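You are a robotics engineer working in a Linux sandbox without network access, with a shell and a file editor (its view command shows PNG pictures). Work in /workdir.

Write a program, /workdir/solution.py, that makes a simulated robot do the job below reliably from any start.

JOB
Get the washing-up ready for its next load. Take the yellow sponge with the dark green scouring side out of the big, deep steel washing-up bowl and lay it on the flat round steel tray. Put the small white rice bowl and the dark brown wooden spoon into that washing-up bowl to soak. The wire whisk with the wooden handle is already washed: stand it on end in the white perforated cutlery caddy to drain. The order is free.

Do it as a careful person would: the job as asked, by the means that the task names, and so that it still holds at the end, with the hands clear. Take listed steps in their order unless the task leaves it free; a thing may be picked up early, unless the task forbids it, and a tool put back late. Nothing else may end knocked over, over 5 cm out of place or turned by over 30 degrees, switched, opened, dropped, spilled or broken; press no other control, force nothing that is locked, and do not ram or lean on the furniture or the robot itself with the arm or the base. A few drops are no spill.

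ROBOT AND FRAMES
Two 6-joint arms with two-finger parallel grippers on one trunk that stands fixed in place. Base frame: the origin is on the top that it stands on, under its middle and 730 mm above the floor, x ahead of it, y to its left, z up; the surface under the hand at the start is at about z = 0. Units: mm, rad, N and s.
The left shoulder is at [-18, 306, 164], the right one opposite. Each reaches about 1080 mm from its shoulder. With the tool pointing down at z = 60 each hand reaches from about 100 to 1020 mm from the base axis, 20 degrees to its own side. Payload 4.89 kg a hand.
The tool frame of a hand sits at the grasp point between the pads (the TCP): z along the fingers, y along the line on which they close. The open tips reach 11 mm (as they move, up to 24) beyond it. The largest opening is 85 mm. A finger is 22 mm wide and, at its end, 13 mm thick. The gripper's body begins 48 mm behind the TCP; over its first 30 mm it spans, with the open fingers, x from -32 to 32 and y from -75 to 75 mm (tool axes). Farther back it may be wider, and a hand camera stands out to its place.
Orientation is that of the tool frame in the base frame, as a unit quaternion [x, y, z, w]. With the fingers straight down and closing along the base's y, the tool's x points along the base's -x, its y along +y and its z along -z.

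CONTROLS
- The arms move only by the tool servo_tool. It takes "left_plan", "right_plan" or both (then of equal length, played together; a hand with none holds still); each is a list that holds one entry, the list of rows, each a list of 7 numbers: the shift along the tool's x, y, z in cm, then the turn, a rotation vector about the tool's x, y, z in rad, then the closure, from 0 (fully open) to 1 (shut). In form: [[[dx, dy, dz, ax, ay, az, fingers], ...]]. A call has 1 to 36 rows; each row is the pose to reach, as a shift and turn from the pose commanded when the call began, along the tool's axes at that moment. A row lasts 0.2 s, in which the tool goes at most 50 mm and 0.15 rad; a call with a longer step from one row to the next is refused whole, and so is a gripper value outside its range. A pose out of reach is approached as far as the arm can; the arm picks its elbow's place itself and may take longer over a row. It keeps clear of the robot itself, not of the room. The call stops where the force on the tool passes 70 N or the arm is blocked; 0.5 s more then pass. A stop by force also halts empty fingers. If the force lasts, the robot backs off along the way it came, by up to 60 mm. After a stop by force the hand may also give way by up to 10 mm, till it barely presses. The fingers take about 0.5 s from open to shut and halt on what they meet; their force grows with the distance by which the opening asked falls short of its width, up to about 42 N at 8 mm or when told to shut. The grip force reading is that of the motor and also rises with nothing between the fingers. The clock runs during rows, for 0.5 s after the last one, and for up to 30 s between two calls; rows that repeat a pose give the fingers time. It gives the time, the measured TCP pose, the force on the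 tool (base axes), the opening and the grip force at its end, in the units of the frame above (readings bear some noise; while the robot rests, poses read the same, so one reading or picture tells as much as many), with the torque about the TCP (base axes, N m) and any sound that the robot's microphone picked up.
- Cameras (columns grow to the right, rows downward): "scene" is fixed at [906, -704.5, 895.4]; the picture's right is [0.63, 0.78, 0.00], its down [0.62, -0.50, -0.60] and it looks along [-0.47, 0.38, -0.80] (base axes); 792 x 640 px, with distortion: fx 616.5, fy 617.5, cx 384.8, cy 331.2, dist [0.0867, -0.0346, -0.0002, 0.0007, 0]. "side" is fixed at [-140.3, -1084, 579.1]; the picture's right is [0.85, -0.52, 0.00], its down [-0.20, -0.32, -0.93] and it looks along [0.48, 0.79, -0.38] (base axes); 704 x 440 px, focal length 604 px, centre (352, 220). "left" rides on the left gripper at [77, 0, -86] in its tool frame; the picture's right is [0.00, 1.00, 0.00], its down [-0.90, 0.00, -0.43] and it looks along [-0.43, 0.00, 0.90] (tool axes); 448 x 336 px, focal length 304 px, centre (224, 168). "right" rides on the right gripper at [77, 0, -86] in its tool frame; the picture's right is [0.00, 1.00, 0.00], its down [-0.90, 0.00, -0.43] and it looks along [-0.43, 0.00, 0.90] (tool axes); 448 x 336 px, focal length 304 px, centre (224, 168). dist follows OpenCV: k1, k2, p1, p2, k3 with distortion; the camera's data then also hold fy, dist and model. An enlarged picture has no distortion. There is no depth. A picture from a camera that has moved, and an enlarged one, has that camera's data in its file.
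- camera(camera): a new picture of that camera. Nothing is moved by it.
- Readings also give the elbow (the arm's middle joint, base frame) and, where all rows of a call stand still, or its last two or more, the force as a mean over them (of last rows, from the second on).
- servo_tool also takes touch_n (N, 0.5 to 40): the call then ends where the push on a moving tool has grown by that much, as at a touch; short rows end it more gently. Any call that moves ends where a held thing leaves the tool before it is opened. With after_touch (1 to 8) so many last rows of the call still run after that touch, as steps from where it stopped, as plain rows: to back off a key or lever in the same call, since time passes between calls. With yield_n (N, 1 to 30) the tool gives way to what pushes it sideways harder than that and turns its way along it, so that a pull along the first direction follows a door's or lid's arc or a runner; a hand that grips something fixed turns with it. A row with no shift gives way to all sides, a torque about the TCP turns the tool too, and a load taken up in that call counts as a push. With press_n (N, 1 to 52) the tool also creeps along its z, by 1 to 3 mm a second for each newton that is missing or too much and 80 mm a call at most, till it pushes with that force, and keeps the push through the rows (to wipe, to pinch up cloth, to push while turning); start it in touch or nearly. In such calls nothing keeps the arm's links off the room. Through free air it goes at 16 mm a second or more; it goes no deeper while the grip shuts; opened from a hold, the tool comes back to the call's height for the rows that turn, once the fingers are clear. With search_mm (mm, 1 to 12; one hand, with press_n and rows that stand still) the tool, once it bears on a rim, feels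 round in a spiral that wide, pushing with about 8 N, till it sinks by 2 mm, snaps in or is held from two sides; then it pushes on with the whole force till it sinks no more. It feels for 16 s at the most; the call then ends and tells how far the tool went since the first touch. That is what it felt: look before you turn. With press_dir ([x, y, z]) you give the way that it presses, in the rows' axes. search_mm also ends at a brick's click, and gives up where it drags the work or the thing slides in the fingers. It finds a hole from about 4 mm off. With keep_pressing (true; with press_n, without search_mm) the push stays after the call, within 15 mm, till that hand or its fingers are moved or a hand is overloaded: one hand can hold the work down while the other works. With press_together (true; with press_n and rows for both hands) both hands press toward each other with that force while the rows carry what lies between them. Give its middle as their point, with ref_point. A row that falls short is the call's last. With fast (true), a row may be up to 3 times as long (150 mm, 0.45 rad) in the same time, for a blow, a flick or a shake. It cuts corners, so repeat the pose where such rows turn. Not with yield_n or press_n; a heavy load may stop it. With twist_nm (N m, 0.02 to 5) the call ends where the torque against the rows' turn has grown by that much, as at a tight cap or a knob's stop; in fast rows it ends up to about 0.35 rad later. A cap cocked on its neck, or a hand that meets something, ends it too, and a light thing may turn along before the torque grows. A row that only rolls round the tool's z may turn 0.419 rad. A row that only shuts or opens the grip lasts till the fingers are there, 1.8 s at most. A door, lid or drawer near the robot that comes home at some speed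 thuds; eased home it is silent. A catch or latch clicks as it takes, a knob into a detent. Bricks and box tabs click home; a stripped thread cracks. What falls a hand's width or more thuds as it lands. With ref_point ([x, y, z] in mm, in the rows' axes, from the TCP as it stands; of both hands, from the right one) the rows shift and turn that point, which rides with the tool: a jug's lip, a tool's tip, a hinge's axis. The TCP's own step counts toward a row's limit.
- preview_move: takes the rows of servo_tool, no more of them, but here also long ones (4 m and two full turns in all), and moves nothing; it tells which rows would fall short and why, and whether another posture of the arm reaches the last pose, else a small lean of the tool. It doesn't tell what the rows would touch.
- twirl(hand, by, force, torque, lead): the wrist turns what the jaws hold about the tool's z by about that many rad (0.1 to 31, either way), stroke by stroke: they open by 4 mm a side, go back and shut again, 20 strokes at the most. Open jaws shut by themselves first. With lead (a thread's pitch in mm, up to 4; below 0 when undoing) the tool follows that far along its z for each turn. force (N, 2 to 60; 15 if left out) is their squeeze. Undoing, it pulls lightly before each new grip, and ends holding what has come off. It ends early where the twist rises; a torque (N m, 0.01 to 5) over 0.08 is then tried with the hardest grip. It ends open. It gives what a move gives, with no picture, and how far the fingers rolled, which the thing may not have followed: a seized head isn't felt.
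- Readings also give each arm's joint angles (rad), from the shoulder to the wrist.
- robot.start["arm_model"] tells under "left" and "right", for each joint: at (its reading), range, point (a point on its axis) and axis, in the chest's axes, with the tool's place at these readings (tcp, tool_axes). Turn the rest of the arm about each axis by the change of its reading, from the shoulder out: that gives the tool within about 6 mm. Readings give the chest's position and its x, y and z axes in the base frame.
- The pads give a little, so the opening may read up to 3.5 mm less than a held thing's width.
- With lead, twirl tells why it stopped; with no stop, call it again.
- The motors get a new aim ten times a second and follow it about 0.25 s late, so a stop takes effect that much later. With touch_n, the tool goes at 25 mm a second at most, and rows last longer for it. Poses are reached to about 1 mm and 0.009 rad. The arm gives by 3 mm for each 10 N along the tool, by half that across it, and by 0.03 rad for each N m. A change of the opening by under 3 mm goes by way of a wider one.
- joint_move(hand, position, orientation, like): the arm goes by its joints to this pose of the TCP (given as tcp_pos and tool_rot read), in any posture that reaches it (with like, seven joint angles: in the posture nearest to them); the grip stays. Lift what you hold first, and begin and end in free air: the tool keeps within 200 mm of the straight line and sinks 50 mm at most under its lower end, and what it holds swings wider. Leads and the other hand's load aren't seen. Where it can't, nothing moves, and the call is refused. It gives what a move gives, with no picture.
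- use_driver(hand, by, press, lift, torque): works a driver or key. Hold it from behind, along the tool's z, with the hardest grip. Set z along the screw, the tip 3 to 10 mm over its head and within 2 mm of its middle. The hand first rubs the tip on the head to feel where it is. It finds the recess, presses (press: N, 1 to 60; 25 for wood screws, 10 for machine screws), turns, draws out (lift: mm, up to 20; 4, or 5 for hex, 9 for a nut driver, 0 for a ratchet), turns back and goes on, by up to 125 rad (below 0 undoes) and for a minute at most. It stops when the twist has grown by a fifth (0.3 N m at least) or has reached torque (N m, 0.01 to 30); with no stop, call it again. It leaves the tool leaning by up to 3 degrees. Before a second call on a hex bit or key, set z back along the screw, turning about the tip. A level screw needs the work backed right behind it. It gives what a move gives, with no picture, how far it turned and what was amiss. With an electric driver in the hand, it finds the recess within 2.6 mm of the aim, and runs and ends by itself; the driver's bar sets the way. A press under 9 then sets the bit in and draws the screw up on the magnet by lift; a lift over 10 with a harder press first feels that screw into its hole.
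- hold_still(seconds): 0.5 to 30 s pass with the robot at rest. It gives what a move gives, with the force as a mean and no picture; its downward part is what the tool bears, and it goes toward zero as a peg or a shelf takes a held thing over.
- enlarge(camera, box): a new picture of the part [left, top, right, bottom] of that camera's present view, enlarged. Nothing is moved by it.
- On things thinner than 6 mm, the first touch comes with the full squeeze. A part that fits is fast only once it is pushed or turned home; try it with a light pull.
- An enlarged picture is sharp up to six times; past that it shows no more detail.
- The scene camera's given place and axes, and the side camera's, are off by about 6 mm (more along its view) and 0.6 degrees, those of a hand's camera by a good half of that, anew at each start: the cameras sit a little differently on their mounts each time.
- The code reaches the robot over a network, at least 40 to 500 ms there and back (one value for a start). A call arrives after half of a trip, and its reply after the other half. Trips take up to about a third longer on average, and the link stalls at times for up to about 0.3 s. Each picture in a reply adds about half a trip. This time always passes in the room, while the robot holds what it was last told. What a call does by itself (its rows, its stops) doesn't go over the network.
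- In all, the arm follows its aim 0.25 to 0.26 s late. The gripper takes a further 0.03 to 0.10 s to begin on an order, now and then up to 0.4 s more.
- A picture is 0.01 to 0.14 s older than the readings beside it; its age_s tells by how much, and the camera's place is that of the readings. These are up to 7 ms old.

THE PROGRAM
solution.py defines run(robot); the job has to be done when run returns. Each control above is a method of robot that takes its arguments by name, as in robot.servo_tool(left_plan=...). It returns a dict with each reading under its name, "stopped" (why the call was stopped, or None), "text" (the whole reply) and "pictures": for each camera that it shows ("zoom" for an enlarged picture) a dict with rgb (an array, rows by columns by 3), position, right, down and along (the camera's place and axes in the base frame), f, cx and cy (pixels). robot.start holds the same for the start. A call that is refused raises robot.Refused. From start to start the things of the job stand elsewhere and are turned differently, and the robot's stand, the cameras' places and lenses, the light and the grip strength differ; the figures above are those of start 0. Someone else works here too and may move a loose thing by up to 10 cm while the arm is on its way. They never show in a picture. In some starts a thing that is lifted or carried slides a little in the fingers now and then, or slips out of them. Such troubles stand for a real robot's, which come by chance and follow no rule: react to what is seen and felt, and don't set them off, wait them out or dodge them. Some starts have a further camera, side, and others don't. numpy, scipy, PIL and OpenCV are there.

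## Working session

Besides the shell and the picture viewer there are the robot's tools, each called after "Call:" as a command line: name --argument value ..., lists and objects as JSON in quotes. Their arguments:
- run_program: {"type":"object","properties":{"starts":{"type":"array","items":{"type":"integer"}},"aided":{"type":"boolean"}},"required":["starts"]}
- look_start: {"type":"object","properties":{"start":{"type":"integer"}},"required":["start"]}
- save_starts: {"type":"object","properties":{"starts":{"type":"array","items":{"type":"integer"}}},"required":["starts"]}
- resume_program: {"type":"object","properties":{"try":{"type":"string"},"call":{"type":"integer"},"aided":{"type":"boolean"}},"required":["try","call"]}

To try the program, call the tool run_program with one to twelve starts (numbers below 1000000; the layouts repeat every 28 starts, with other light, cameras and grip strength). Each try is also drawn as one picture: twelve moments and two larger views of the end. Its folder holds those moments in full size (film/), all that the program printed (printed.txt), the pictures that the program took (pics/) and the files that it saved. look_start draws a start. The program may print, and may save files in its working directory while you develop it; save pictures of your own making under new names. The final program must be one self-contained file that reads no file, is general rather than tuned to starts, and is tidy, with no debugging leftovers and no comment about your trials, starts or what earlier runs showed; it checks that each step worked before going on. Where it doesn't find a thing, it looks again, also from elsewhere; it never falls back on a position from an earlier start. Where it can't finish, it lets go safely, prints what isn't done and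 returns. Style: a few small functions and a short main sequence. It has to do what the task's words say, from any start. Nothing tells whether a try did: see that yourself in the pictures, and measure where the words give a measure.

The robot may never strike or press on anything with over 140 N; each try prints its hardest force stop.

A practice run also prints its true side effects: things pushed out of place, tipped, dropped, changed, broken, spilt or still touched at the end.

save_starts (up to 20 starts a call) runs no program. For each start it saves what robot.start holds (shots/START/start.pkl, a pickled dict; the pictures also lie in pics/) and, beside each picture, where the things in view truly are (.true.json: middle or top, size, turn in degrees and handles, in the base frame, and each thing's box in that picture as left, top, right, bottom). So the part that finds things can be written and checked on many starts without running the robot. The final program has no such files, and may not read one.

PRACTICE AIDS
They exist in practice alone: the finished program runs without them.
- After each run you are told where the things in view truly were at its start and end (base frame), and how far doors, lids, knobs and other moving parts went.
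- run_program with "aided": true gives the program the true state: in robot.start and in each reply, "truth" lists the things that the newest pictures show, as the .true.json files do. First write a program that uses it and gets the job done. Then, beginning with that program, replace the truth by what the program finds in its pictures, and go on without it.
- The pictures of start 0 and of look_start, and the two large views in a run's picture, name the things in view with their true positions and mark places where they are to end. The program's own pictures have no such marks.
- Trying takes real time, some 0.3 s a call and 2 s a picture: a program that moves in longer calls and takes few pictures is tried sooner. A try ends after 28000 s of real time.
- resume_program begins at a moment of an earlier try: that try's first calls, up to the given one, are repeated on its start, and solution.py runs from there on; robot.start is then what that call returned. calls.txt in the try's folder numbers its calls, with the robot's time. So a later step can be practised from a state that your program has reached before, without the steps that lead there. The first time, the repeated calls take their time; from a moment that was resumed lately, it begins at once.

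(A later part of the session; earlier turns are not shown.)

```bash
cd /workdir && ls && wc -l src/*.py && cat src/f_job.py
```

```text
__pycache__
build.py
colshow.py
colsum.py
coltest.py
data.py
dev.py
ll.sh
mk.sh
mont.py
old
pics
pl.sh
plantest.py
pt.py
rimtest.py
runs
seesum.py
seetest.py
shots
solution.py
src
start0
summ.py
summ2.py
  134 src/a_geom.py
  161 src/b_arm.py
  154 src/c_plan.py
  139 src/d2_col.py
  114 src/d_see.py
   52 src/e_hand.py
    7 src/exp.py
   37 src/exp_prev.py
  240 src/f_job.py
   38 src/shim_log.py
   50 src/shim_phys.py
   53 src/shim_truth.py
 1179 total


# ---------------------------------------------------------------- looking round

LEFT_OUT_OF_THE_WAY = frame((330, 560, 480), -X, -Z)
# Points of the table to look at, and from how far, that together show all that the right arm can work on.
LOOKOUTS = [(600, -450, 600), (400, -640, 560), (290, -380, 540), (90, -170, 500), (320, -110, 520), (470, 100, 580),
            (620, -130, 560)]
VIEW_DISTANCE = {'basin': 450, 'tray': 410, 'caddy': 370, 'bowl': 360, 'sponge': 320, 'spoon': 320, 'whisk': 330}


def viewpoint(room, start, target, distance, points):
    """A tool pose from which the camera looks down at the target past the arm, and at the points past the things."""
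    options = list(product(range(0, 360, 20), (0, -12, 12, -25, 25)))
    eyes = np.array([shift(*target) @ turn(Z, yaw) @ turn(X, 180 + tilt) @ shift(z=-distance) for yaw, tilt in options])
    tools, depths = eyes @ np.linalg.inv(CAMERA), np.linspace(60, distance + target[2] - 215, 5)
    cone = np.column_stack([placed(CAMERA, np.outer(depths, Z)), depths / depths[-1] * 55])
    lines = points + np.linspace(0.05, 0.5, 40)[:, None, None, None] * (eyes[:, None, :3, 3] - points)
    costs = room.cost([tools], 85) + np.minimum(room.cost([tools], 85, cone), 80) + np.abs(options)[:, 1]
    costs += 150 * room.meets(lines, 5).any(axis=0).mean(axis=1)
    costs += 3 * np.nan_to_num(np.abs(joints_of(tools) - joints_of(start)).sum(axis=1))
    if costs.min() == np.inf:
        raise Retry('no place to look from')
    return tools[np.argmin(costs)]


class Observer:
    """Keeps track of where the things are, with the right hand's camera."""

    def __init__(self, robot, hand):
        self.robot, self.hand = robot, hand
        self.things, self.unconfirmed, self.area = {}, set(), None
        self.mount_votes = mount_scores(robot.start['pictures']['right'])

    def snap(self):
        picture = self.robot.camera(camera='right')['pictures']['right']
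        if self.hand.opening == 85:
            self.mount_votes += mount_scores(picture)
        return picture

    def snap_of(self, target, distance, name=None):
        room, self.hand.opening = Room(self.things), 85
        points = placed(self.things[name], balls_of(name)[:, :3]) if name in HALF_THICKNESS else np.array([target])
        goal = viewpoint(Room(self.things, name), self.hand.pose, target, distance, points)
        self.hand.follow(room.route(self.hand.pose, goal, 85))
        return self.snap()

    def view_of(self, picture):
        return View(picture, MOUNT_ERRORS[self.mount_votes.argmax()], self.hand.read('finger_gap'))

    def recognise(self, views, names):
        """Note where these things show; what lies far from the area of the job is not part of it."""
        for name in names:
            sightings = [(pose, sureness) for pose, sureness in (find(view, name, self.things) for view in views)
                         if sureness >= 1 and not (self.area and self.area.clutter_height(centre_of(name, pose)) > 135)]
            if sightings:
                self.things[name] = surest(sightings)[0]
                self.unconfirmed.discard(name)

    def survey(self):
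        pictures = []
        for x, y, distance in LOOKOUTS:
            with suppress(Retry):
                pictures.append(self.snap_of((x, y, 0), distance))
        views = [self.view_of(picture) for picture in pictures]
        self.recognise(views, [*RIMS, 'cup'])
        self.area = Room(self.things) if len(self.things) > 4 else None
        self.recognise(views, WAYS_TO_LIE)

    def lookouts_for(self, name, spacing=200):
        """Where it should be, then where it belongs, then everywhere else, nearest first."""
        known = [other for other in (name, DESTINATION.get(name)) if other in self.things]
        spots = [(centre_of(other, self.things[other]), VIEW_DISTANCE[name], other) for other in known]
        grid = np.array(list(product(range(-100, 800, spacing), range(-750, 150, spacing), [0.0])))
        grid[:, :2] += np.random.uniform(0, spacing, 2)
        grid = grid[self.area.clutter_height(grid) < 135] if self.area else grid
        nearest_first = sorted(grid, key=lambda point: length(point - spots[0][0]) if spots else 0)
        return spots + [(point, 450, None) for point in nearest_first]

    def locate(self, name):
        """Look at a thing afresh, and for it if it is not where it should be."""
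        self.unconfirmed.add(name)
        for lookout in self.lookouts_for(name):
            with suppress(Retry):
                self.recognise([self.view_of(self.snap_of(*lookout))], [other for other in VIEW_DISTANCE if not self.is_done(other)])
            if name not in self.unconfirmed:
                return
        raise Retry(f'the {name} is nowhere to be seen')

    def confirm(self, name):
        """From where the hand is, check that the thing lies as it did, and note more exactly how."""
        view, before = self.view_of(self.snap()), self.things[name]
        outline = coloured_part(name)[:, :3] if name in WAYS_TO_LIE else circle(66, 40, 60)
        pose, sureness = find(view, name, self.things)
        if sureness >= 1:
            self.things[name] = pose
        if (length(placed(pose - before, outline)).max() > 15 if sureness >= 1 else view.share_shown(before, outline) > 0.3):
            raise Retry(f'the {name} has moved')

    def is_done(self, name):
        if name in self.unconfirmed or not {name, DESTINATION.get(name)} <= self.things.keys():
            return False
        pose, vessel = self.things[name], self.things[DESTINATION[name]]
        if name == 'whisk':
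            return stands(pose)
        inside = length((placed(pose, balls_of(name)[:, :3]) - vessel[:3, 3])[:, :2]).max() < (125 if name == 'sponge' else 150)
        return inside and (name != 'sponge' or lies_flat(pose))


# ---------------------------------------------------------------- the steps of the job

class Worker:
    """Moves the things with the right hand."""

    def __init__(self, hand, observer):
        self.hand, self.observer, self.things = hand, observer, observer.things
        self.held, self.grasp, self.taken_at, self.tried = None, None, None, []

    def rise(self):
        self.hand.go(raised(self.hand.pose, load_of(self.held, self.grasp) if self.held else NO_LOAD))

    def hover_over(self, tool):
        load = load_of(self.held, self.grasp) if self.held else NO_LOAD
        self.hand.follow(Room(self.things, self.held).route(self.hand.pose, raised(tool, load), self.grasp.gap, load))

    def lower_to(self, tool):
        if self.hand.feel(tool):
            raise Retry('something stopped the hand on its way down')

    def close_on(self, name, grasp):
        self.grasp, self.hand.opening = grasp, grasp.gap
        self.tried.append(self.things[name] @ grasp.pose)
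        self.hover_over(self.things[name] @ grasp.pose)
        self.lower_to(shift(z=55) @ self.things[name] @ grasp.pose)
        self.observer.confirm(name)
        tool = self.things[name] @ grasp.pose
        self.lower_to(shift(z=9) @ tool)
        self.hand.feel(shift(z=-6 if name in HALF_THICKNESS else 0) @ tool, 3, 1.2)
        self.hand.set_opening(grasp.squeeze)

    def take(self, name, grasp):
        self.close_on(name, grasp)
        if not self.hand.holds_something():
            raise Retry(f'the fingers missed the {name}')
        if name in HALF_THICKNESS:
            self.observer.confirm(name)
        self.held, self.taken_at = name, self.hand.pose
        self.observer.unconfirmed.add(name)
        self.rise()

    def set_down(self, tool):
        """Lower the held thing till it bears on something. Returns whether it does."""
        return self.hand.feel(shift(z=12) @ tool) or self.hand.feel(shift(z=-14) @ tool, 2, 1.5)

    def put(self, place):
        name = self.held
        self.tried.append(place)
        self.hover_over(place)
        self.lower_to(shift(z=35) @ place)
        bears = self.set_down(place)
        if not self.hand.holds_something() or (name == 'whisk' and not bears):
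            raise Retry(f'the {name} did not come to rest in the {DESTINATION[name]}')
        self.let_go()
        if name == 'whisk':
            self.things[name] = self.things['caddy']

    def let_go(self):
        name, self.held = self.held, None
        self.things[name] = self.hand.pose @ np.linalg.inv(self.grasp.pose)
        self.hand.set_opening(max(self.grasp.gap, 75 * (name == 'sponge')))
        self.hand.go(withdrawn(name, self.hand.pose), 10)
        self.rise()

    def drag(self, name, grasp, end):
        move = shift(*(end - self.things[name] @ grasp.pose)[:3, 3])
        self.close_on(name, grasp)
        self.hand.go(shift(z=2) @ self.hand.pose)
        self.hand.feel(move @ self.hand.pose, 6)
        self.things[name] = move @ self.things[name]
        self.recover()

    def recover(self):
        """Put back what the hand still holds, or note where it was lost; then open the hand and lift it clear."""
        if self.held:
            self.hand.set_opening(self.grasp.squeeze)
        if self.held and self.hand.holds_something():
            with suppress(Retry):
                self.rise()
                self.hover_over(self.taken_at)
            self.set_down(shift(z=(self.taken_at - self.hand.pose)[2, 3]) @ self.hand.pose)
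            self.hand.set_opening(self.grasp.gap)
        if self.held:
            self.things[self.held] = shift(*(self.hand.pose - self.taken_at)[:2, 3]) @ self.things[self.held]
        self.held = None
        if self.grasp and self.hand.opening < self.grasp.gap:
            self.hand.set_opening(self.grasp.gap)
        self.rise()

    def advance(self, name, attempt):
        """One go at a thing: carry it to its place, or first slide it clear if it is awkward to take."""
        if name not in self.observer.unconfirmed:
            self.observer.locate(DESTINATION[name])
        self.observer.locate(name)
        if self.observer.is_done(name):
            return
        plan = plan_carry(name, self.things, self.tried)
        if name in HALF_THICKNESS and plan.cost > AWKWARD[name] + 15 * attempt:
            sliding = plan_drag(name, self.things, self.tried)
            if sliding.cost + AWKWARD[name] / 2 < plan.cost:
                return self.drag(name, sliding.grasp, sliding.end)
        if plan is NO_PLAN:
            raise Retry(f'there is no room to move the {name}')
        self.take(name, plan.grasp)
        self.put(plan.end)
        self.observer.locate(name)


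AWKWARD = {'spoon': 90, 'whisk': 65}


def run(robot):
    hand, attempts = Hand(robot, 'right'), Counter()
    observer = Observer(robot, hand)
    worker = Worker(hand, observer)
    with suppress(Retry):
        Hand(robot, 'left').go(LEFT_OUT_OF_THE_WAY, 40)
    observer.survey()
    while todo := [name for name in DESTINATION if not observer.is_done(name) and attempts[name] < 12]:
        name = min(todo, key=lambda name: attempts[name] // 4)
        try:
            worker.advance(name, attempts[name])
        except Retry as trouble:
            print(f'{name}: {trouble}')
            with suppress(Retry):
                worker.recover()
        attempts[name] += 1
    with suppress(Retry):
        hand.go(shift(z=100) @ hand.pose)
    left_over = [name for name in DESTINATION if not observer.is_done(name)]
    print('Not done: ' + ', '.join(left_over) if left_over else 'All done.')
```

```bash
cd /workdir && cat src/a_geom.py src/b_arm.py src/c_plan.py
```

```text
"""Get the washing-up ready: sponge onto the tray, spoon and rice bowl into the basin, whisk into the caddy.

The right hand does the work. It finds each thing in its pictures, chooses a grasp and a resting place that keep
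the arm clear of everything else, and looks again afterwards. Units are mm, rad and N; poses are 4 x 4 matrices.
"""
from collections import Counter, namedtuple
from contextlib import suppress
from functools import cache
from itertools import product

import cv2
import numpy as np
from scipy.fft import fft2, ifft2
from scipy.optimize import approx_fprime, least_squares
from scipy.spatial.transform import Rotation

X, Y, Z = np.eye(3)
DESTINATION = {'sponge': 'tray', 'spoon': 'basin', 'bowl': 'basin', 'whisk': 'caddy'}
BYSTANDERS = ('jug', 'cup')


class Retry(Exception):
    """A step did not go as planned; the things have to be looked at again."""


# ---------------------------------------------------------------- geometry

def frame(origin, x=X, z=Z):
    """The pose at origin with this z axis and its x axis as near to x as can be."""
    z = unit(z)
    y = unit(np.cross(z, x))
    pose = np.eye(4)
    pose[:3] = np.column_stack([np.cross(y, z), y, z, origin])
    return pose


def shift(x=0.0, y=0.0, z=0.0):
    pose = np.eye(4)
    pose[:3, 3] = x, y, z
    return pose


def turn(axis, degrees):
    pose = np.eye(4)
    pose[:3, :3] = cv2.Rodrigues(axis * np.radians(degrees))[0]
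    return pose


def length(v):
    return np.sqrt(dot(v, v))


def unit(v):
    return v / (length(v)[..., None] + 1e-12)


def dot(a, b):
    return np.einsum('...i,...i', a, b)


def placed(pose, points):
    """Points given in a pose's axes (or in those of many poses), in the base frame."""
    return points @ np.swapaxes(pose[..., :3, :3], -1, -2) + pose[..., None, :3, 3]


def segment_distance(points, a, b):
    along = np.clip(dot(points - a, b - a) / dot(b - a, b - a), 0, 1)
    return length(points - a - along[..., None] * (b - a))


def circle(radius, count, z=0.0):
    angle = np.linspace(0, 2 * np.pi, count, endpoint=False)
    return np.column_stack([radius * np.cos(angle), radius * np.sin(angle), np.full(count, z)])


# ---------------------------------------------------------------- the shapes of the things

# Each shape is a profile of (radius, z) swept round the z axis, or round a core of half these sizes in x and y.
# Vessels stand on their z = 0 and leave out their floors. The basin's step makes room for a fitting on its wall,
# the caddy's ledge for its hook, the jug's for its handle. The spoon and the whisk run along z from the end of the
# handle, with x up; the standing whisk may lean any way. The sponge runs along x and is green toward -y.
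PROFILES = {
    'basin': [(110, 20), (110, 72), (141, 72), (152, 139), (167, 139), (167, 130), (156, 128), (131, 3)],
    'tray': [(122, 12), (142, 41), (149, 41), (135, 12)],
    'caddy': [(3, 3), (4, 107), (18, 107), (10, 103), (7, 3)],
    'bowl': [(30, 0), (33, 9), (50, 24), (62, 44), (68, 61), (63, 61), (46, 27)],
    'jug': [(45, 0), (62, 40), (100, 50), (100, 146), (0, 146)],
    'cup': [(38, 0), (48, 114), (0, 114)],
    'spoon': [(5, 0), (4, 150), (13, 168), (13, 186), (4, 200)],
    'whisk': [(7, 0), (9, 45), (7, 85), (3, 86), (3, 104), (10, 140), (9, 178)],
    'standing whisk': [(45, 107), (95, 165), (50, 182), (0, 184)],
    'sponge': [(-4, -36), (12, -36), (12, 36), (-4, 36)],
}
CORES = {'caddy': (30, 30), 'sponge': (46, 4)}
BORDER = 250


@cache
def distance_table(name):
    drawing = np.ones((3 * BORDER, 3 * BORDER), np.uint8)
    cv2.polylines(drawing, [np.array(PROFILES[name], np.int32) + BORDER], False, 0)
    return cv2.distanceTransform(drawing, cv2.DIST_L2, cv2.DIST_MASK_PRECISE)


def radius_round(points, core):
    out = np.abs(points) - core
    return length(np.maximum(out, 0)) + np.minimum(np.maximum(out[..., 0], out[..., 1]), 0)


def distance_to(name, pose, points):
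    """How far points are from the surface of a thing."""
    local = (points - pose[:3, 3]) @ pose[:3, :3]
    radius = radius_round(local[..., :2], CORES.get(name, 0))
    row, column = (np.clip(value + BORDER + 0.5, 0, 3 * BORDER - 1).astype(int) for value in (local[..., 2], radius))
    return distance_table(name)[row, column]


def stands(whisk):
    return abs(whisk[2, 2]) > 0.7


def lies_flat(sponge):
    return abs(sponge[2, 1]) > 0.7


@cache
def balls_of(name):
    """Balls (x, y, z, radius) that cover a thing that can be carried."""
    radius, z = np.transpose(PROFILES[name])
    if name == 'bowl':
        return np.array([(*point, 4) for r, h in zip(radius[1:5], z[1:5]) for point in circle(r - 3, 20, h - 3)])
    if name == 'sponge':
        return np.array([(x, 0, h, 15) for x, h in product(range(-44, 45, 22), (-22, 0, 22))])
    return np.array([(0, 0, h, np.interp(h, z, radius)) for h in np.linspace(5, z[-1] - 7, 22)])


# ---------------------------------------------------------------- the right arm and the room it needs

SHOULDER = np.array([60.0, -420.0, 164.0])
UPPER_ARM, FOREARM, SIDEWAYS, WRIST, HAND = 425.0, 392.0, 134.0, 100.0, 242.0
JOINT_LOW = np.array([-2.0, -0.85, 0.35, -1.05, 0.45, -2.95])
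JOINT_HIGH = np.array([2.4, 1.85, 2.78, 4.6, 2.7, 2.95])
MAST = [(0 * Z, 35 * Z, 56), (95 * (Z - X), 95 * Z + 55 * X, 40), (100 * Z, 1000 * Z - 210 * X, 24)]
COMPASS = circle(1, 16)
NO_LOAD = np.zeros((0, 4))


def headings(angle):
    zero = np.zeros_like(angle)
    return np.stack([np.cos(angle), np.sin(angle), zero], -1), np.stack([-np.sin(angle), np.cos(angle), zero], -1)


def joints_of(poses):
    """The six joint angles for tool poses, elbow up; NaN where a pose is out of reach."""
    x, z = poses[..., :3, 0], poses[..., :3, 2]
    wrist = poses[..., :3, 3] - HAND * z - SHOULDER
    with np.errstate(invalid='ignore'):
        pan = np.arctan2(wrist[..., 1], wrist[..., 0]) - np.arcsin(SIDEWAYS / length(wrist[..., :2]))
        ahead, side = headings(pan)
        link = unit(np.cross(z, side))
        out, up = dot(wrist - WRIST * link, ahead), (wrist - WRIST * link)[..., 2]
        bend = np.arccos((out ** 2 + up ** 2 - UPPER_ARM ** 2 - FOREARM ** 2) / (2 * UPPER_ARM * FOREARM))
        lift = np.arctan2(out, up) - np.arctan2(FOREARM * np.sin(bend), UPPER_ARM + FOREARM * np.cos(bend))
        pitch = lift + bend - np.arctan2(-link[..., 2], dot(link, ahead))
        roll = np.arctan2(dot(x, np.cross(link, z)), -dot(x, link))
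        return np.stack([pan, lift, bend, pitch, np.arccos(dot(z, side)), roll], -1)


def skeleton(joints):
    """For rows of joint angles: the shoulder's axis, the elbow, the forearm's end, the wrist link and the tool."""
    lift, bend, pitch, swing, roll = joints.T[1:, :, None]
    ahead, side = headings(joints[:, 0])
    elbow = SHOULDER + UPPER_ARM * (np.sin(lift) * ahead + np.cos(lift) * Z)
    end = elbow + FOREARM * (np.sin(lift + bend) * ahead + np.cos(lift + bend) * Z)
    link = np.cos(lift + bend - pitch) * ahead - np.sin(lift + bend - pitch) * Z
    z = np.cos(swing) * side + np.sin(swing) * np.cross(side, link)
    x = np.sin(roll) * np.cross(link, z) - np.cos(roll) * link
    tool = np.tile(np.eye(4), (len(joints), 1, 1))
    tool[:, :3] = np.stack([x, np.cross(z, x), z, end + SIDEWAYS * side + WRIST * link + HAND * z], -1)
    return side, elbow, end, link, tool


def own_links(side, elbow):
    """The arm's base, shoulder and upper arm as (end, end, radius)."""
    return [(SHOULDER * (1, 1, 0), SHOULDER, 75), (SHOULDER, SHOULDER + 145 * side, 65),
            (SHOULDER + 138 * side, elbow + 138 * side, 55)]


def tip_reach(gap):
    """How far the fingertips stand beyond the TCP at this opening."""
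    return np.sqrt(57 ** 2 - (gap / 2 - 5) ** 2) - 33


@cache
def hand_balls(gap):
    """Balls (x, y, z, radius) in the tool's axes that cover the hand; the first twelve are the pads."""
    tip = tip_reach(gap)
    pads = [(x, s * (gap / 2 + 6.5), tip - back, 6.5) for s, x, back in product((-1, 1), (-5, 5), (6, 18, 30))]
    knuckles = [(0, s * (gap / 2 + 17), tip - 52, 15) for s in (-1, 1)]
    links = [(x, s * (69 - k), -43 - 9 * k, 8) for s, x, k in product((-1, 1), (-6, 6), range(6))]
    body = [(0, 0, -72, 27), (0, -18, -82, 28), (0, 18, -82, 28), (0, 0, -95, 37), (0, -48, -88, 14), (0, 48, -88, 14),
            (-42, 0, -100, 24), (81, 0, -101, 23), (55, 0, -118, 15)]
    wrist = [(0, 0, -back, 42 if back < 200 else 47) for back in range(122, 273, 25)]
    return np.array(pads + knuckles + links + body + wrist)


def straight(a, b, step=40.0):
    """Poses from a (left out) to b along a line, in steps that a row may take."""
    twist = Rotation.from_matrix(a[:3, :3].T @ b[:3, :3]).as_rotvec()
    count = int(max(length(b[:3, 3] - a[:3, 3]) / step, length(twist) / 0.12)) + 1
    share = np.linspace(0, 1, count + 1)[1:, None]
    poses = np.tile(np.eye(4), (count, 1, 1))
    poses[:, :3, :3] = a[:3, :3] @ Rotation.from_rotvec(share * twist).as_matrix()
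    poses[:, :3, 3] = a[:3, 3] + share * (b[:3, 3] - a[:3, 3])
    return poses


def swung(a, b):
    """Poses from a (left out) to b with the joints turning evenly, in steps that a row may take."""
    ends = joints_of(np.array([a, b]))
    if np.isnan(ends).any():
        return straight(a, b)
    poses = skeleton(np.linspace(*ends, 301))[-1]
    turns = Rotation.from_matrix(np.swapaxes(poses[:-1, :3, :3], 1, 2) @ poses[1:, :3, :3]).magnitude()
    rows = np.cumsum(np.maximum(length(np.diff(poses[:, :3, 3], axis=0)) / 36, turns / 0.11))
    return poses[1:][np.minimum(np.searchsorted(rows, np.linspace(0, rows[-1], int(rows[-1]) + 2)[1:]), 299)]


def lowest(poses, load=NO_LOAD):
    """The height of the lowest point of the hand and its load."""
    balls = np.vstack([hand_balls(40), load])
    return (placed(poses, balls[:, :3])[..., 2] - balls[:, 3]).min(axis=-1)


class Room:
    """What the arm has to keep clear of: the things, save the one that it is handling, and the robot itself."""

    def __init__(self, things, handled=None):
        self.things = {'standing whisk' if name == 'whisk' and stands(pose) else name: pose
                       for name, pose in things.items() if name != handled}
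        extents = [COMPASS @ SHOULDER + 100, COMPASS @ Z + 50]
        for name, pose in things.items():
            radius, z = np.transpose(PROFILES[name])
            if name not in BYSTANDERS:
                extents += list(placed(pose, np.outer(z, Z)) @ COMPASS.T + radius[:, None] + max(CORES.get(name, [0])))
        self.extent = np.max(extents, axis=0)
        self.middle = 2 * (self.extent @ COMPASS)[:2] / len(COMPASS)

    def clutter_height(self, points):
        """How high other things may stand: the farther outside the area that the job's things take up, the higher."""
        outside = (points @ COMPASS.T - self.extent).max(axis=-1)
        return np.interp(outside, (40, 100, 180, 260), (0, 130, 150, 300))

    def meets(self, points, radius):
        """For each of these balls, whether it reaches into a thing."""
        return sum((distance_to(name, pose, points) < radius for name, pose in self.things.items()), points[..., 0] * 0) > 0

    def margins(self, poses, gap, load):
        """For each tool pose, the free distances of the arm and of its load (balls in the tool's axes) from each
        thing, from the table and from the robot; -99 where the pose is out of reach."""
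        joints = joints_of(poses.reshape(-1, 4, 4))
        reached = np.all((joints > JOINT_LOW) & (joints < JOINT_HIGH), axis=1)
        side, elbow, end, link, tool = (part[:, None] for part in skeleton(joints[reached]))
        hand, steps = hand_balls(gap), np.linspace(0, 1, 5)[:, None]
        arm = np.concatenate([placed(tool[:, 0], hand[:, :3]), end + (175 * steps - 20) * side,
                              end + SIDEWAYS * side + (80 * steps - 30) * link], axis=1)
        radii, fore = np.r_[hand[:, 3], np.full(10, 47)], len(hand) - 4
        margins = [(arm[..., 2] - radii - self.clutter_height(arm))[:, 12:],
                   segment_distance(arm[:, :fore], elbow, end) - radii[:fore] - 55,
                   segment_distance(elbow + steps * (end - elbow), *MAST[-1][:2]) - 100]
        for points, sizes, respect in ((arm, radii, 22), (placed(tool[:, 0], load[:, :3]), load[:, 3], 0)):
            margins += [distance_to(name, pose, points) - sizes for name, pose in self.things.items()]
            margins += [segment_distance(points, a, b) - sizes - radius - respect for a, b, radius in own_links(side, elbow)]
            margins += [segment_distance(points, a, b) - sizes - radius for a, b, radius in MAST]
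        free = np.full((len(joints), len(margins)), -99.0)
        free[reached] = np.column_stack([margin.min(axis=1, initial=99) for margin in margins])
        return free.reshape(*poses.shape[:-2], -1)

    def cost(self, path, gap, load=NO_LOAD):
        """What it costs to pass things so closely along a path of poses (or of stacks of poses)."""
        free = self.margins(np.asarray(path), gap, load).min(axis=0)
        return np.where(free < 2, np.inf, 0.2 * np.maximum(18 - free, 0) ** 2).sum(axis=-1)

    def route(self, start, goal, gap, load=NO_LOAD):
        """The lowest clear way between two poses in free air."""
        middle = frame((480, -330, 380), -X, -Z)
        rises = sorted(product((0, 50, 110, 200), repeat=2), key=sum)
        needed = np.minimum(self.margins(np.array([start, goal]), gap, load).min(axis=0) - 4, 12)
        floor = min(lowest(start, load), lowest(goal, load), 200) - 15
        for detour, (up, down) in product(([], [middle]), rises):
            stops = [shift(z=up) @ start, *detour, shift(z=down) @ goal]
            way = np.concatenate([straight(start, stops[0]), *map(swung, stops, stops[1:]), straight(stops[-1], goal)])
            if np.all(self.margins(way, gap, load) >= needed) and lowest(way, load).min() > floor:
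                return way
        raise Retry('no clear way for the arm')


# ---------------------------------------------------------------- how to take a thing and where to put it

FLOOR = 3.0
CARRY_HEIGHT = 170.0
WHISK_SAG = 8.0
HALF_THICKNESS = {'spoon': 3.0, 'whisk': 8.5}

# The tool's pose in the thing's axes, the opening to come with, the opening to close to, and what speaks against it.
Grasp = namedtuple('Grasp', 'pose gap squeeze cost')
# What speaks against it, the grasp, and the tool's pose at which to let go.
Plan = namedtuple('Plan', 'cost grasp end')
NO_PLAN = Plan(np.inf, None, None)


def cheapest(plans):
    return min(plans, key=lambda plan: plan.cost)


def pinches(name, places, pitches, gap, squeeze=0, skew=0):
    """Grasps across a lying spoon or whisk, with the fingertips just above what it lies on."""
    for along, pitch, spin in product(places, pitches, (0, 180)):
        tool = (shift(z=along) @ turn(X, skew) @ turn(Y, pitch) @ frame(np.zeros(3), Z, -X) @ turn(Z, spin)
                @ shift(z=6 - tip_reach(gap)))
        tips = placed(tool, hand_balls(gap)[:12, :3])[:, 0].min() - 6.5
        yield Grasp(shift(x=1 - HALF_THICKNESS[name] - tips) @ tool, gap, squeeze, places[along] + pitches[pitch])


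def grasps_of(name, pose):
    """The whisk is best taken by its wires, since it stands straighter on its handle."""
    if name == 'spoon':
        return [*pinches(name, {115: 0, 95: 2, 135: 2, 75: 12, 55: 36, 35: 60},
                         {0: 0, -12: 6, 12: 6, -24: 16, 24: 16, -36: 32, 36: 32}, 28)]
    if name == 'whisk':
        return [*pinches(name, {148: 0}, {-35: 0, -45: 4, -25: 5, -55: 14, -15: 14, 0: 30}, 34),
                *pinches(name, {30: 150, 45: 155}, {35: 0, 45: 4, 25: 5, 15: 14, 0: 30}, 34)]
    if name == 'bowl':
        return [Grasp(turn(Z, angle) @ shift(61, 0, 47) @ turn(Y, lean) @ frame(np.zeros(3), Y, -Z) @ turn(Z, spin)
                      @ shift(z=-12), 36, 0, abs(lean - 10))
                for angle, lean, spin in product(range(0, 360, 15), (10, 2, 22), (0, 180))]
    top, gap, squeeze = frame((0, 0, 39), X, -Z), 60, 12
    if lies_flat(pose):
        top, gap, squeeze = frame(np.zeros(3), X, -Y * np.sign(pose[2, 1])) @ shift(z=-6), 85, 55
    return [Grasp(shift(x=along) @ top @ turn(Z, spin) @ turn(Y, pitch), gap, squeeze, abs(along) / 2 + abs(pitch))
            for along, pitch, spin in product((0, -12, 12, -24, 24), (0, -15, 15), (0, 180))]


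def resting_places(name, things):
    """Places as (pose of the thing as it is let go, cost)."""
    vessel = shift(z=FLOOR) @ things[DESTINATION[name]]
    for yaw in range(0, 360, 15):
        there = vessel @ turn(Z, yaw)
        if name == 'spoon':
            for (aside, cost), side, pitch in product(((28, 0), (42, 12), (14, 30)), (-1, 1), (0, -12, 12, -24)):
                yield (there @ shift(0, side * aside, 3 + 95 * abs(np.sin(np.radians(pitch)))) @ turn(Y, -pitch)
                       @ frame((-100, 0, 0), Z, X), cost + abs(pitch))
        elif name == 'bowl':
            for aside, spin in product((34, 24), range(0, 360, 20)):
                yield there @ shift(x=aside) @ turn(Z, spin), 34 - aside
        elif name == 'whisk':
            for end in (np.eye(4), shift(z=178) @ turn(X, 180)):
                yield there @ shift(x=WHISK_SAG) @ end, abs(yaw % 90 - 45) / 6
        elif lies_flat(things[name]):
            yield there @ shift(z=14) @ turn(X, 90 * np.sign(things[name][2, 1])), 0
        else:
            yield there @ shift(y=-35) @ turn(X, -50) @ shift(y=-16, z=36), 0


def withdrawn(name, tool):
    """Where the open hand goes before it rises. It turns upright to let a leaning sponge slide off the finger."""
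    if name == 'sponge' and abs(tool[2, 1]) > 0.5:
        side = np.sign(tool[2, 1])
        return tool @ shift(0, -12 * side, -8) @ turn(X, 30 * side)
    return tool @ shift(z=-45) if name == 'whisk' else tool


def raised(tool, load=NO_LOAD):
    """The pose above this one (or above each of many) at which the hand and its load pass over everything."""
    high = tool.copy()
    high[..., 2, 3] += np.maximum(CARRY_HEIGHT - lowest(tool, load), 20)
    return high


def way_up(tool, load=NO_LOAD):
    return np.linspace(tool, raised(tool, load), 10)


def load_of(name, grasp):
    balls = balls_of(name)
    return np.column_stack([placed(np.linalg.inv(grasp.pose), balls[:, :3]), balls[:, 3]])


def repeats(tools, tried):
    """The cost of doing again what has failed before."""
    return sum(30 * (length(((tools - tool) @ shift(z=-100))[..., :3, 3]) < 16) for tool in tried)


def snags(room, name, pose):
    """The cost of lifting a thing that lies partly under another's rim."""
    balls = balls_of(name)
    return 90 * room.meets(placed(pose, balls[:, :3]) + np.arange(15, 150, 4)[:, None, None] * Z, balls[:, 3] - 1).any()


def clear_grasps(room, pose, grasps, tried):
    """The grasps for which there is room, with all their costs, the cheapest first."""
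    tools = pose @ np.array([grasp.pose for grasp in grasps])
    costs = [grasp.cost + room.cost(way_up(tool), grasp.gap) + repeats(tool, tried) for grasp, tool in zip(grasps, tools)]
    return [grasps[k]._replace(cost=costs[k]) for k in np.argsort(costs) if costs[k] < np.inf]


def best_place(name, things, grasp, tried):
    """The cheapest way to put the thing down from this grasp, as (cost with that of the grasp, tool pose)."""
    poses, costs = map(np.array, zip(*resting_places(name, things)))
    room, tools, load, start = Room(things, name), poses @ grasp.pose, load_of(name, grasp), things[name] @ grasp.pose
    costs = costs + 3 * np.nan_to_num(np.abs(joints_of(tools) - joints_of(start))[:, 3:].sum(axis=1))
    costs += 0.04 * length((tools @ shift(z=-HAND))[:, :2, 3] - room.middle) + repeats(tools, tried)
    few = np.argsort(costs + room.cost([tools], grasp.gap, load))[:16]
    leaving = way_up(np.array([withdrawn(name, tool) for tool in tools[few]]))
    costs = costs[few] + room.cost(way_up(tools[few], load), grasp.gap, load) + room.cost(leaving, grasp.gap) / 2
    return grasp.cost + costs.min() + room.cost(way_up(start, load)[-1:], grasp.gap, load), tools[few[np.argmin(costs)]]


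def plan_carry(name, things, tried):
    """The cheapest way to take the thing to where it belongs."""
    room, plans = Room(things, name), [NO_PLAN]
    for rank, grasp in enumerate(clear_grasps(room, things[name], grasps_of(name, things[name]), tried)[:30]):
        if rank >= 6 and cheapest(plans) is not NO_PLAN:
            break
        cost, place = best_place(name, things, grasp, tried)
        plans.append(Plan(cost + snags(room, name, things[name]), grasp, place))
    return cheapest(plans)


def plan_drag(name, things, tried):
    """The cheapest way to slide a hemmed-in spoon or whisk to where it can be taken.
    The fingers may stand askew for it; they then close only so far that they do not twist it."""
    room, pose, grasps = Room(things, name), things[name], []
    places = {along: abs(along - 90) / 5 for along in range(15, 140 if name == 'spoon' else 80, 20)}
    for skew in (0, -20, 20, -40, 40):
        squeeze = {'spoon': 4, 'whisk': 13}[name] + abs(skew) // 2
        grasps += pinches(name, places, {pitch: (abs(pitch) + abs(skew)) / 2 for pitch in range(-48, 49, 16)},
                          squeeze + 22, squeeze, skew)
    grasps, plans = clear_grasps(room, pose, grasps, tried)[:20], [NO_PLAN]
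    for move in np.vstack([circle(60, 12), circle(110, 12)]):
        goal, lengthwise = shift(*move) @ pose, abs(unit(move) @ pose[:3, 2])
        outside = room.clutter_height(placed(goal, balls_of(name)[:, :3]) + 0.5 * move).max()
        for then in clear_grasps(room, goal, grasps_of(name, goal), [])[:1]:
            rest = then.cost + snags(room, name, goal) + length(move) / 6 + 3 * outside
            for grasp in grasps:
                slide = np.linspace(pose, goal, 6)[1:] @ grasp.pose
                cost = room.cost(slide, grasp.gap, load_of(name, grasp)) + room.cost(way_up(slide[-1]), grasp.gap)
                plans.append(Plan(cost + grasp.cost + rest + grasp.squeeze * lengthwise, grasp, slide[-1]))
    return cheapest(plans)
```

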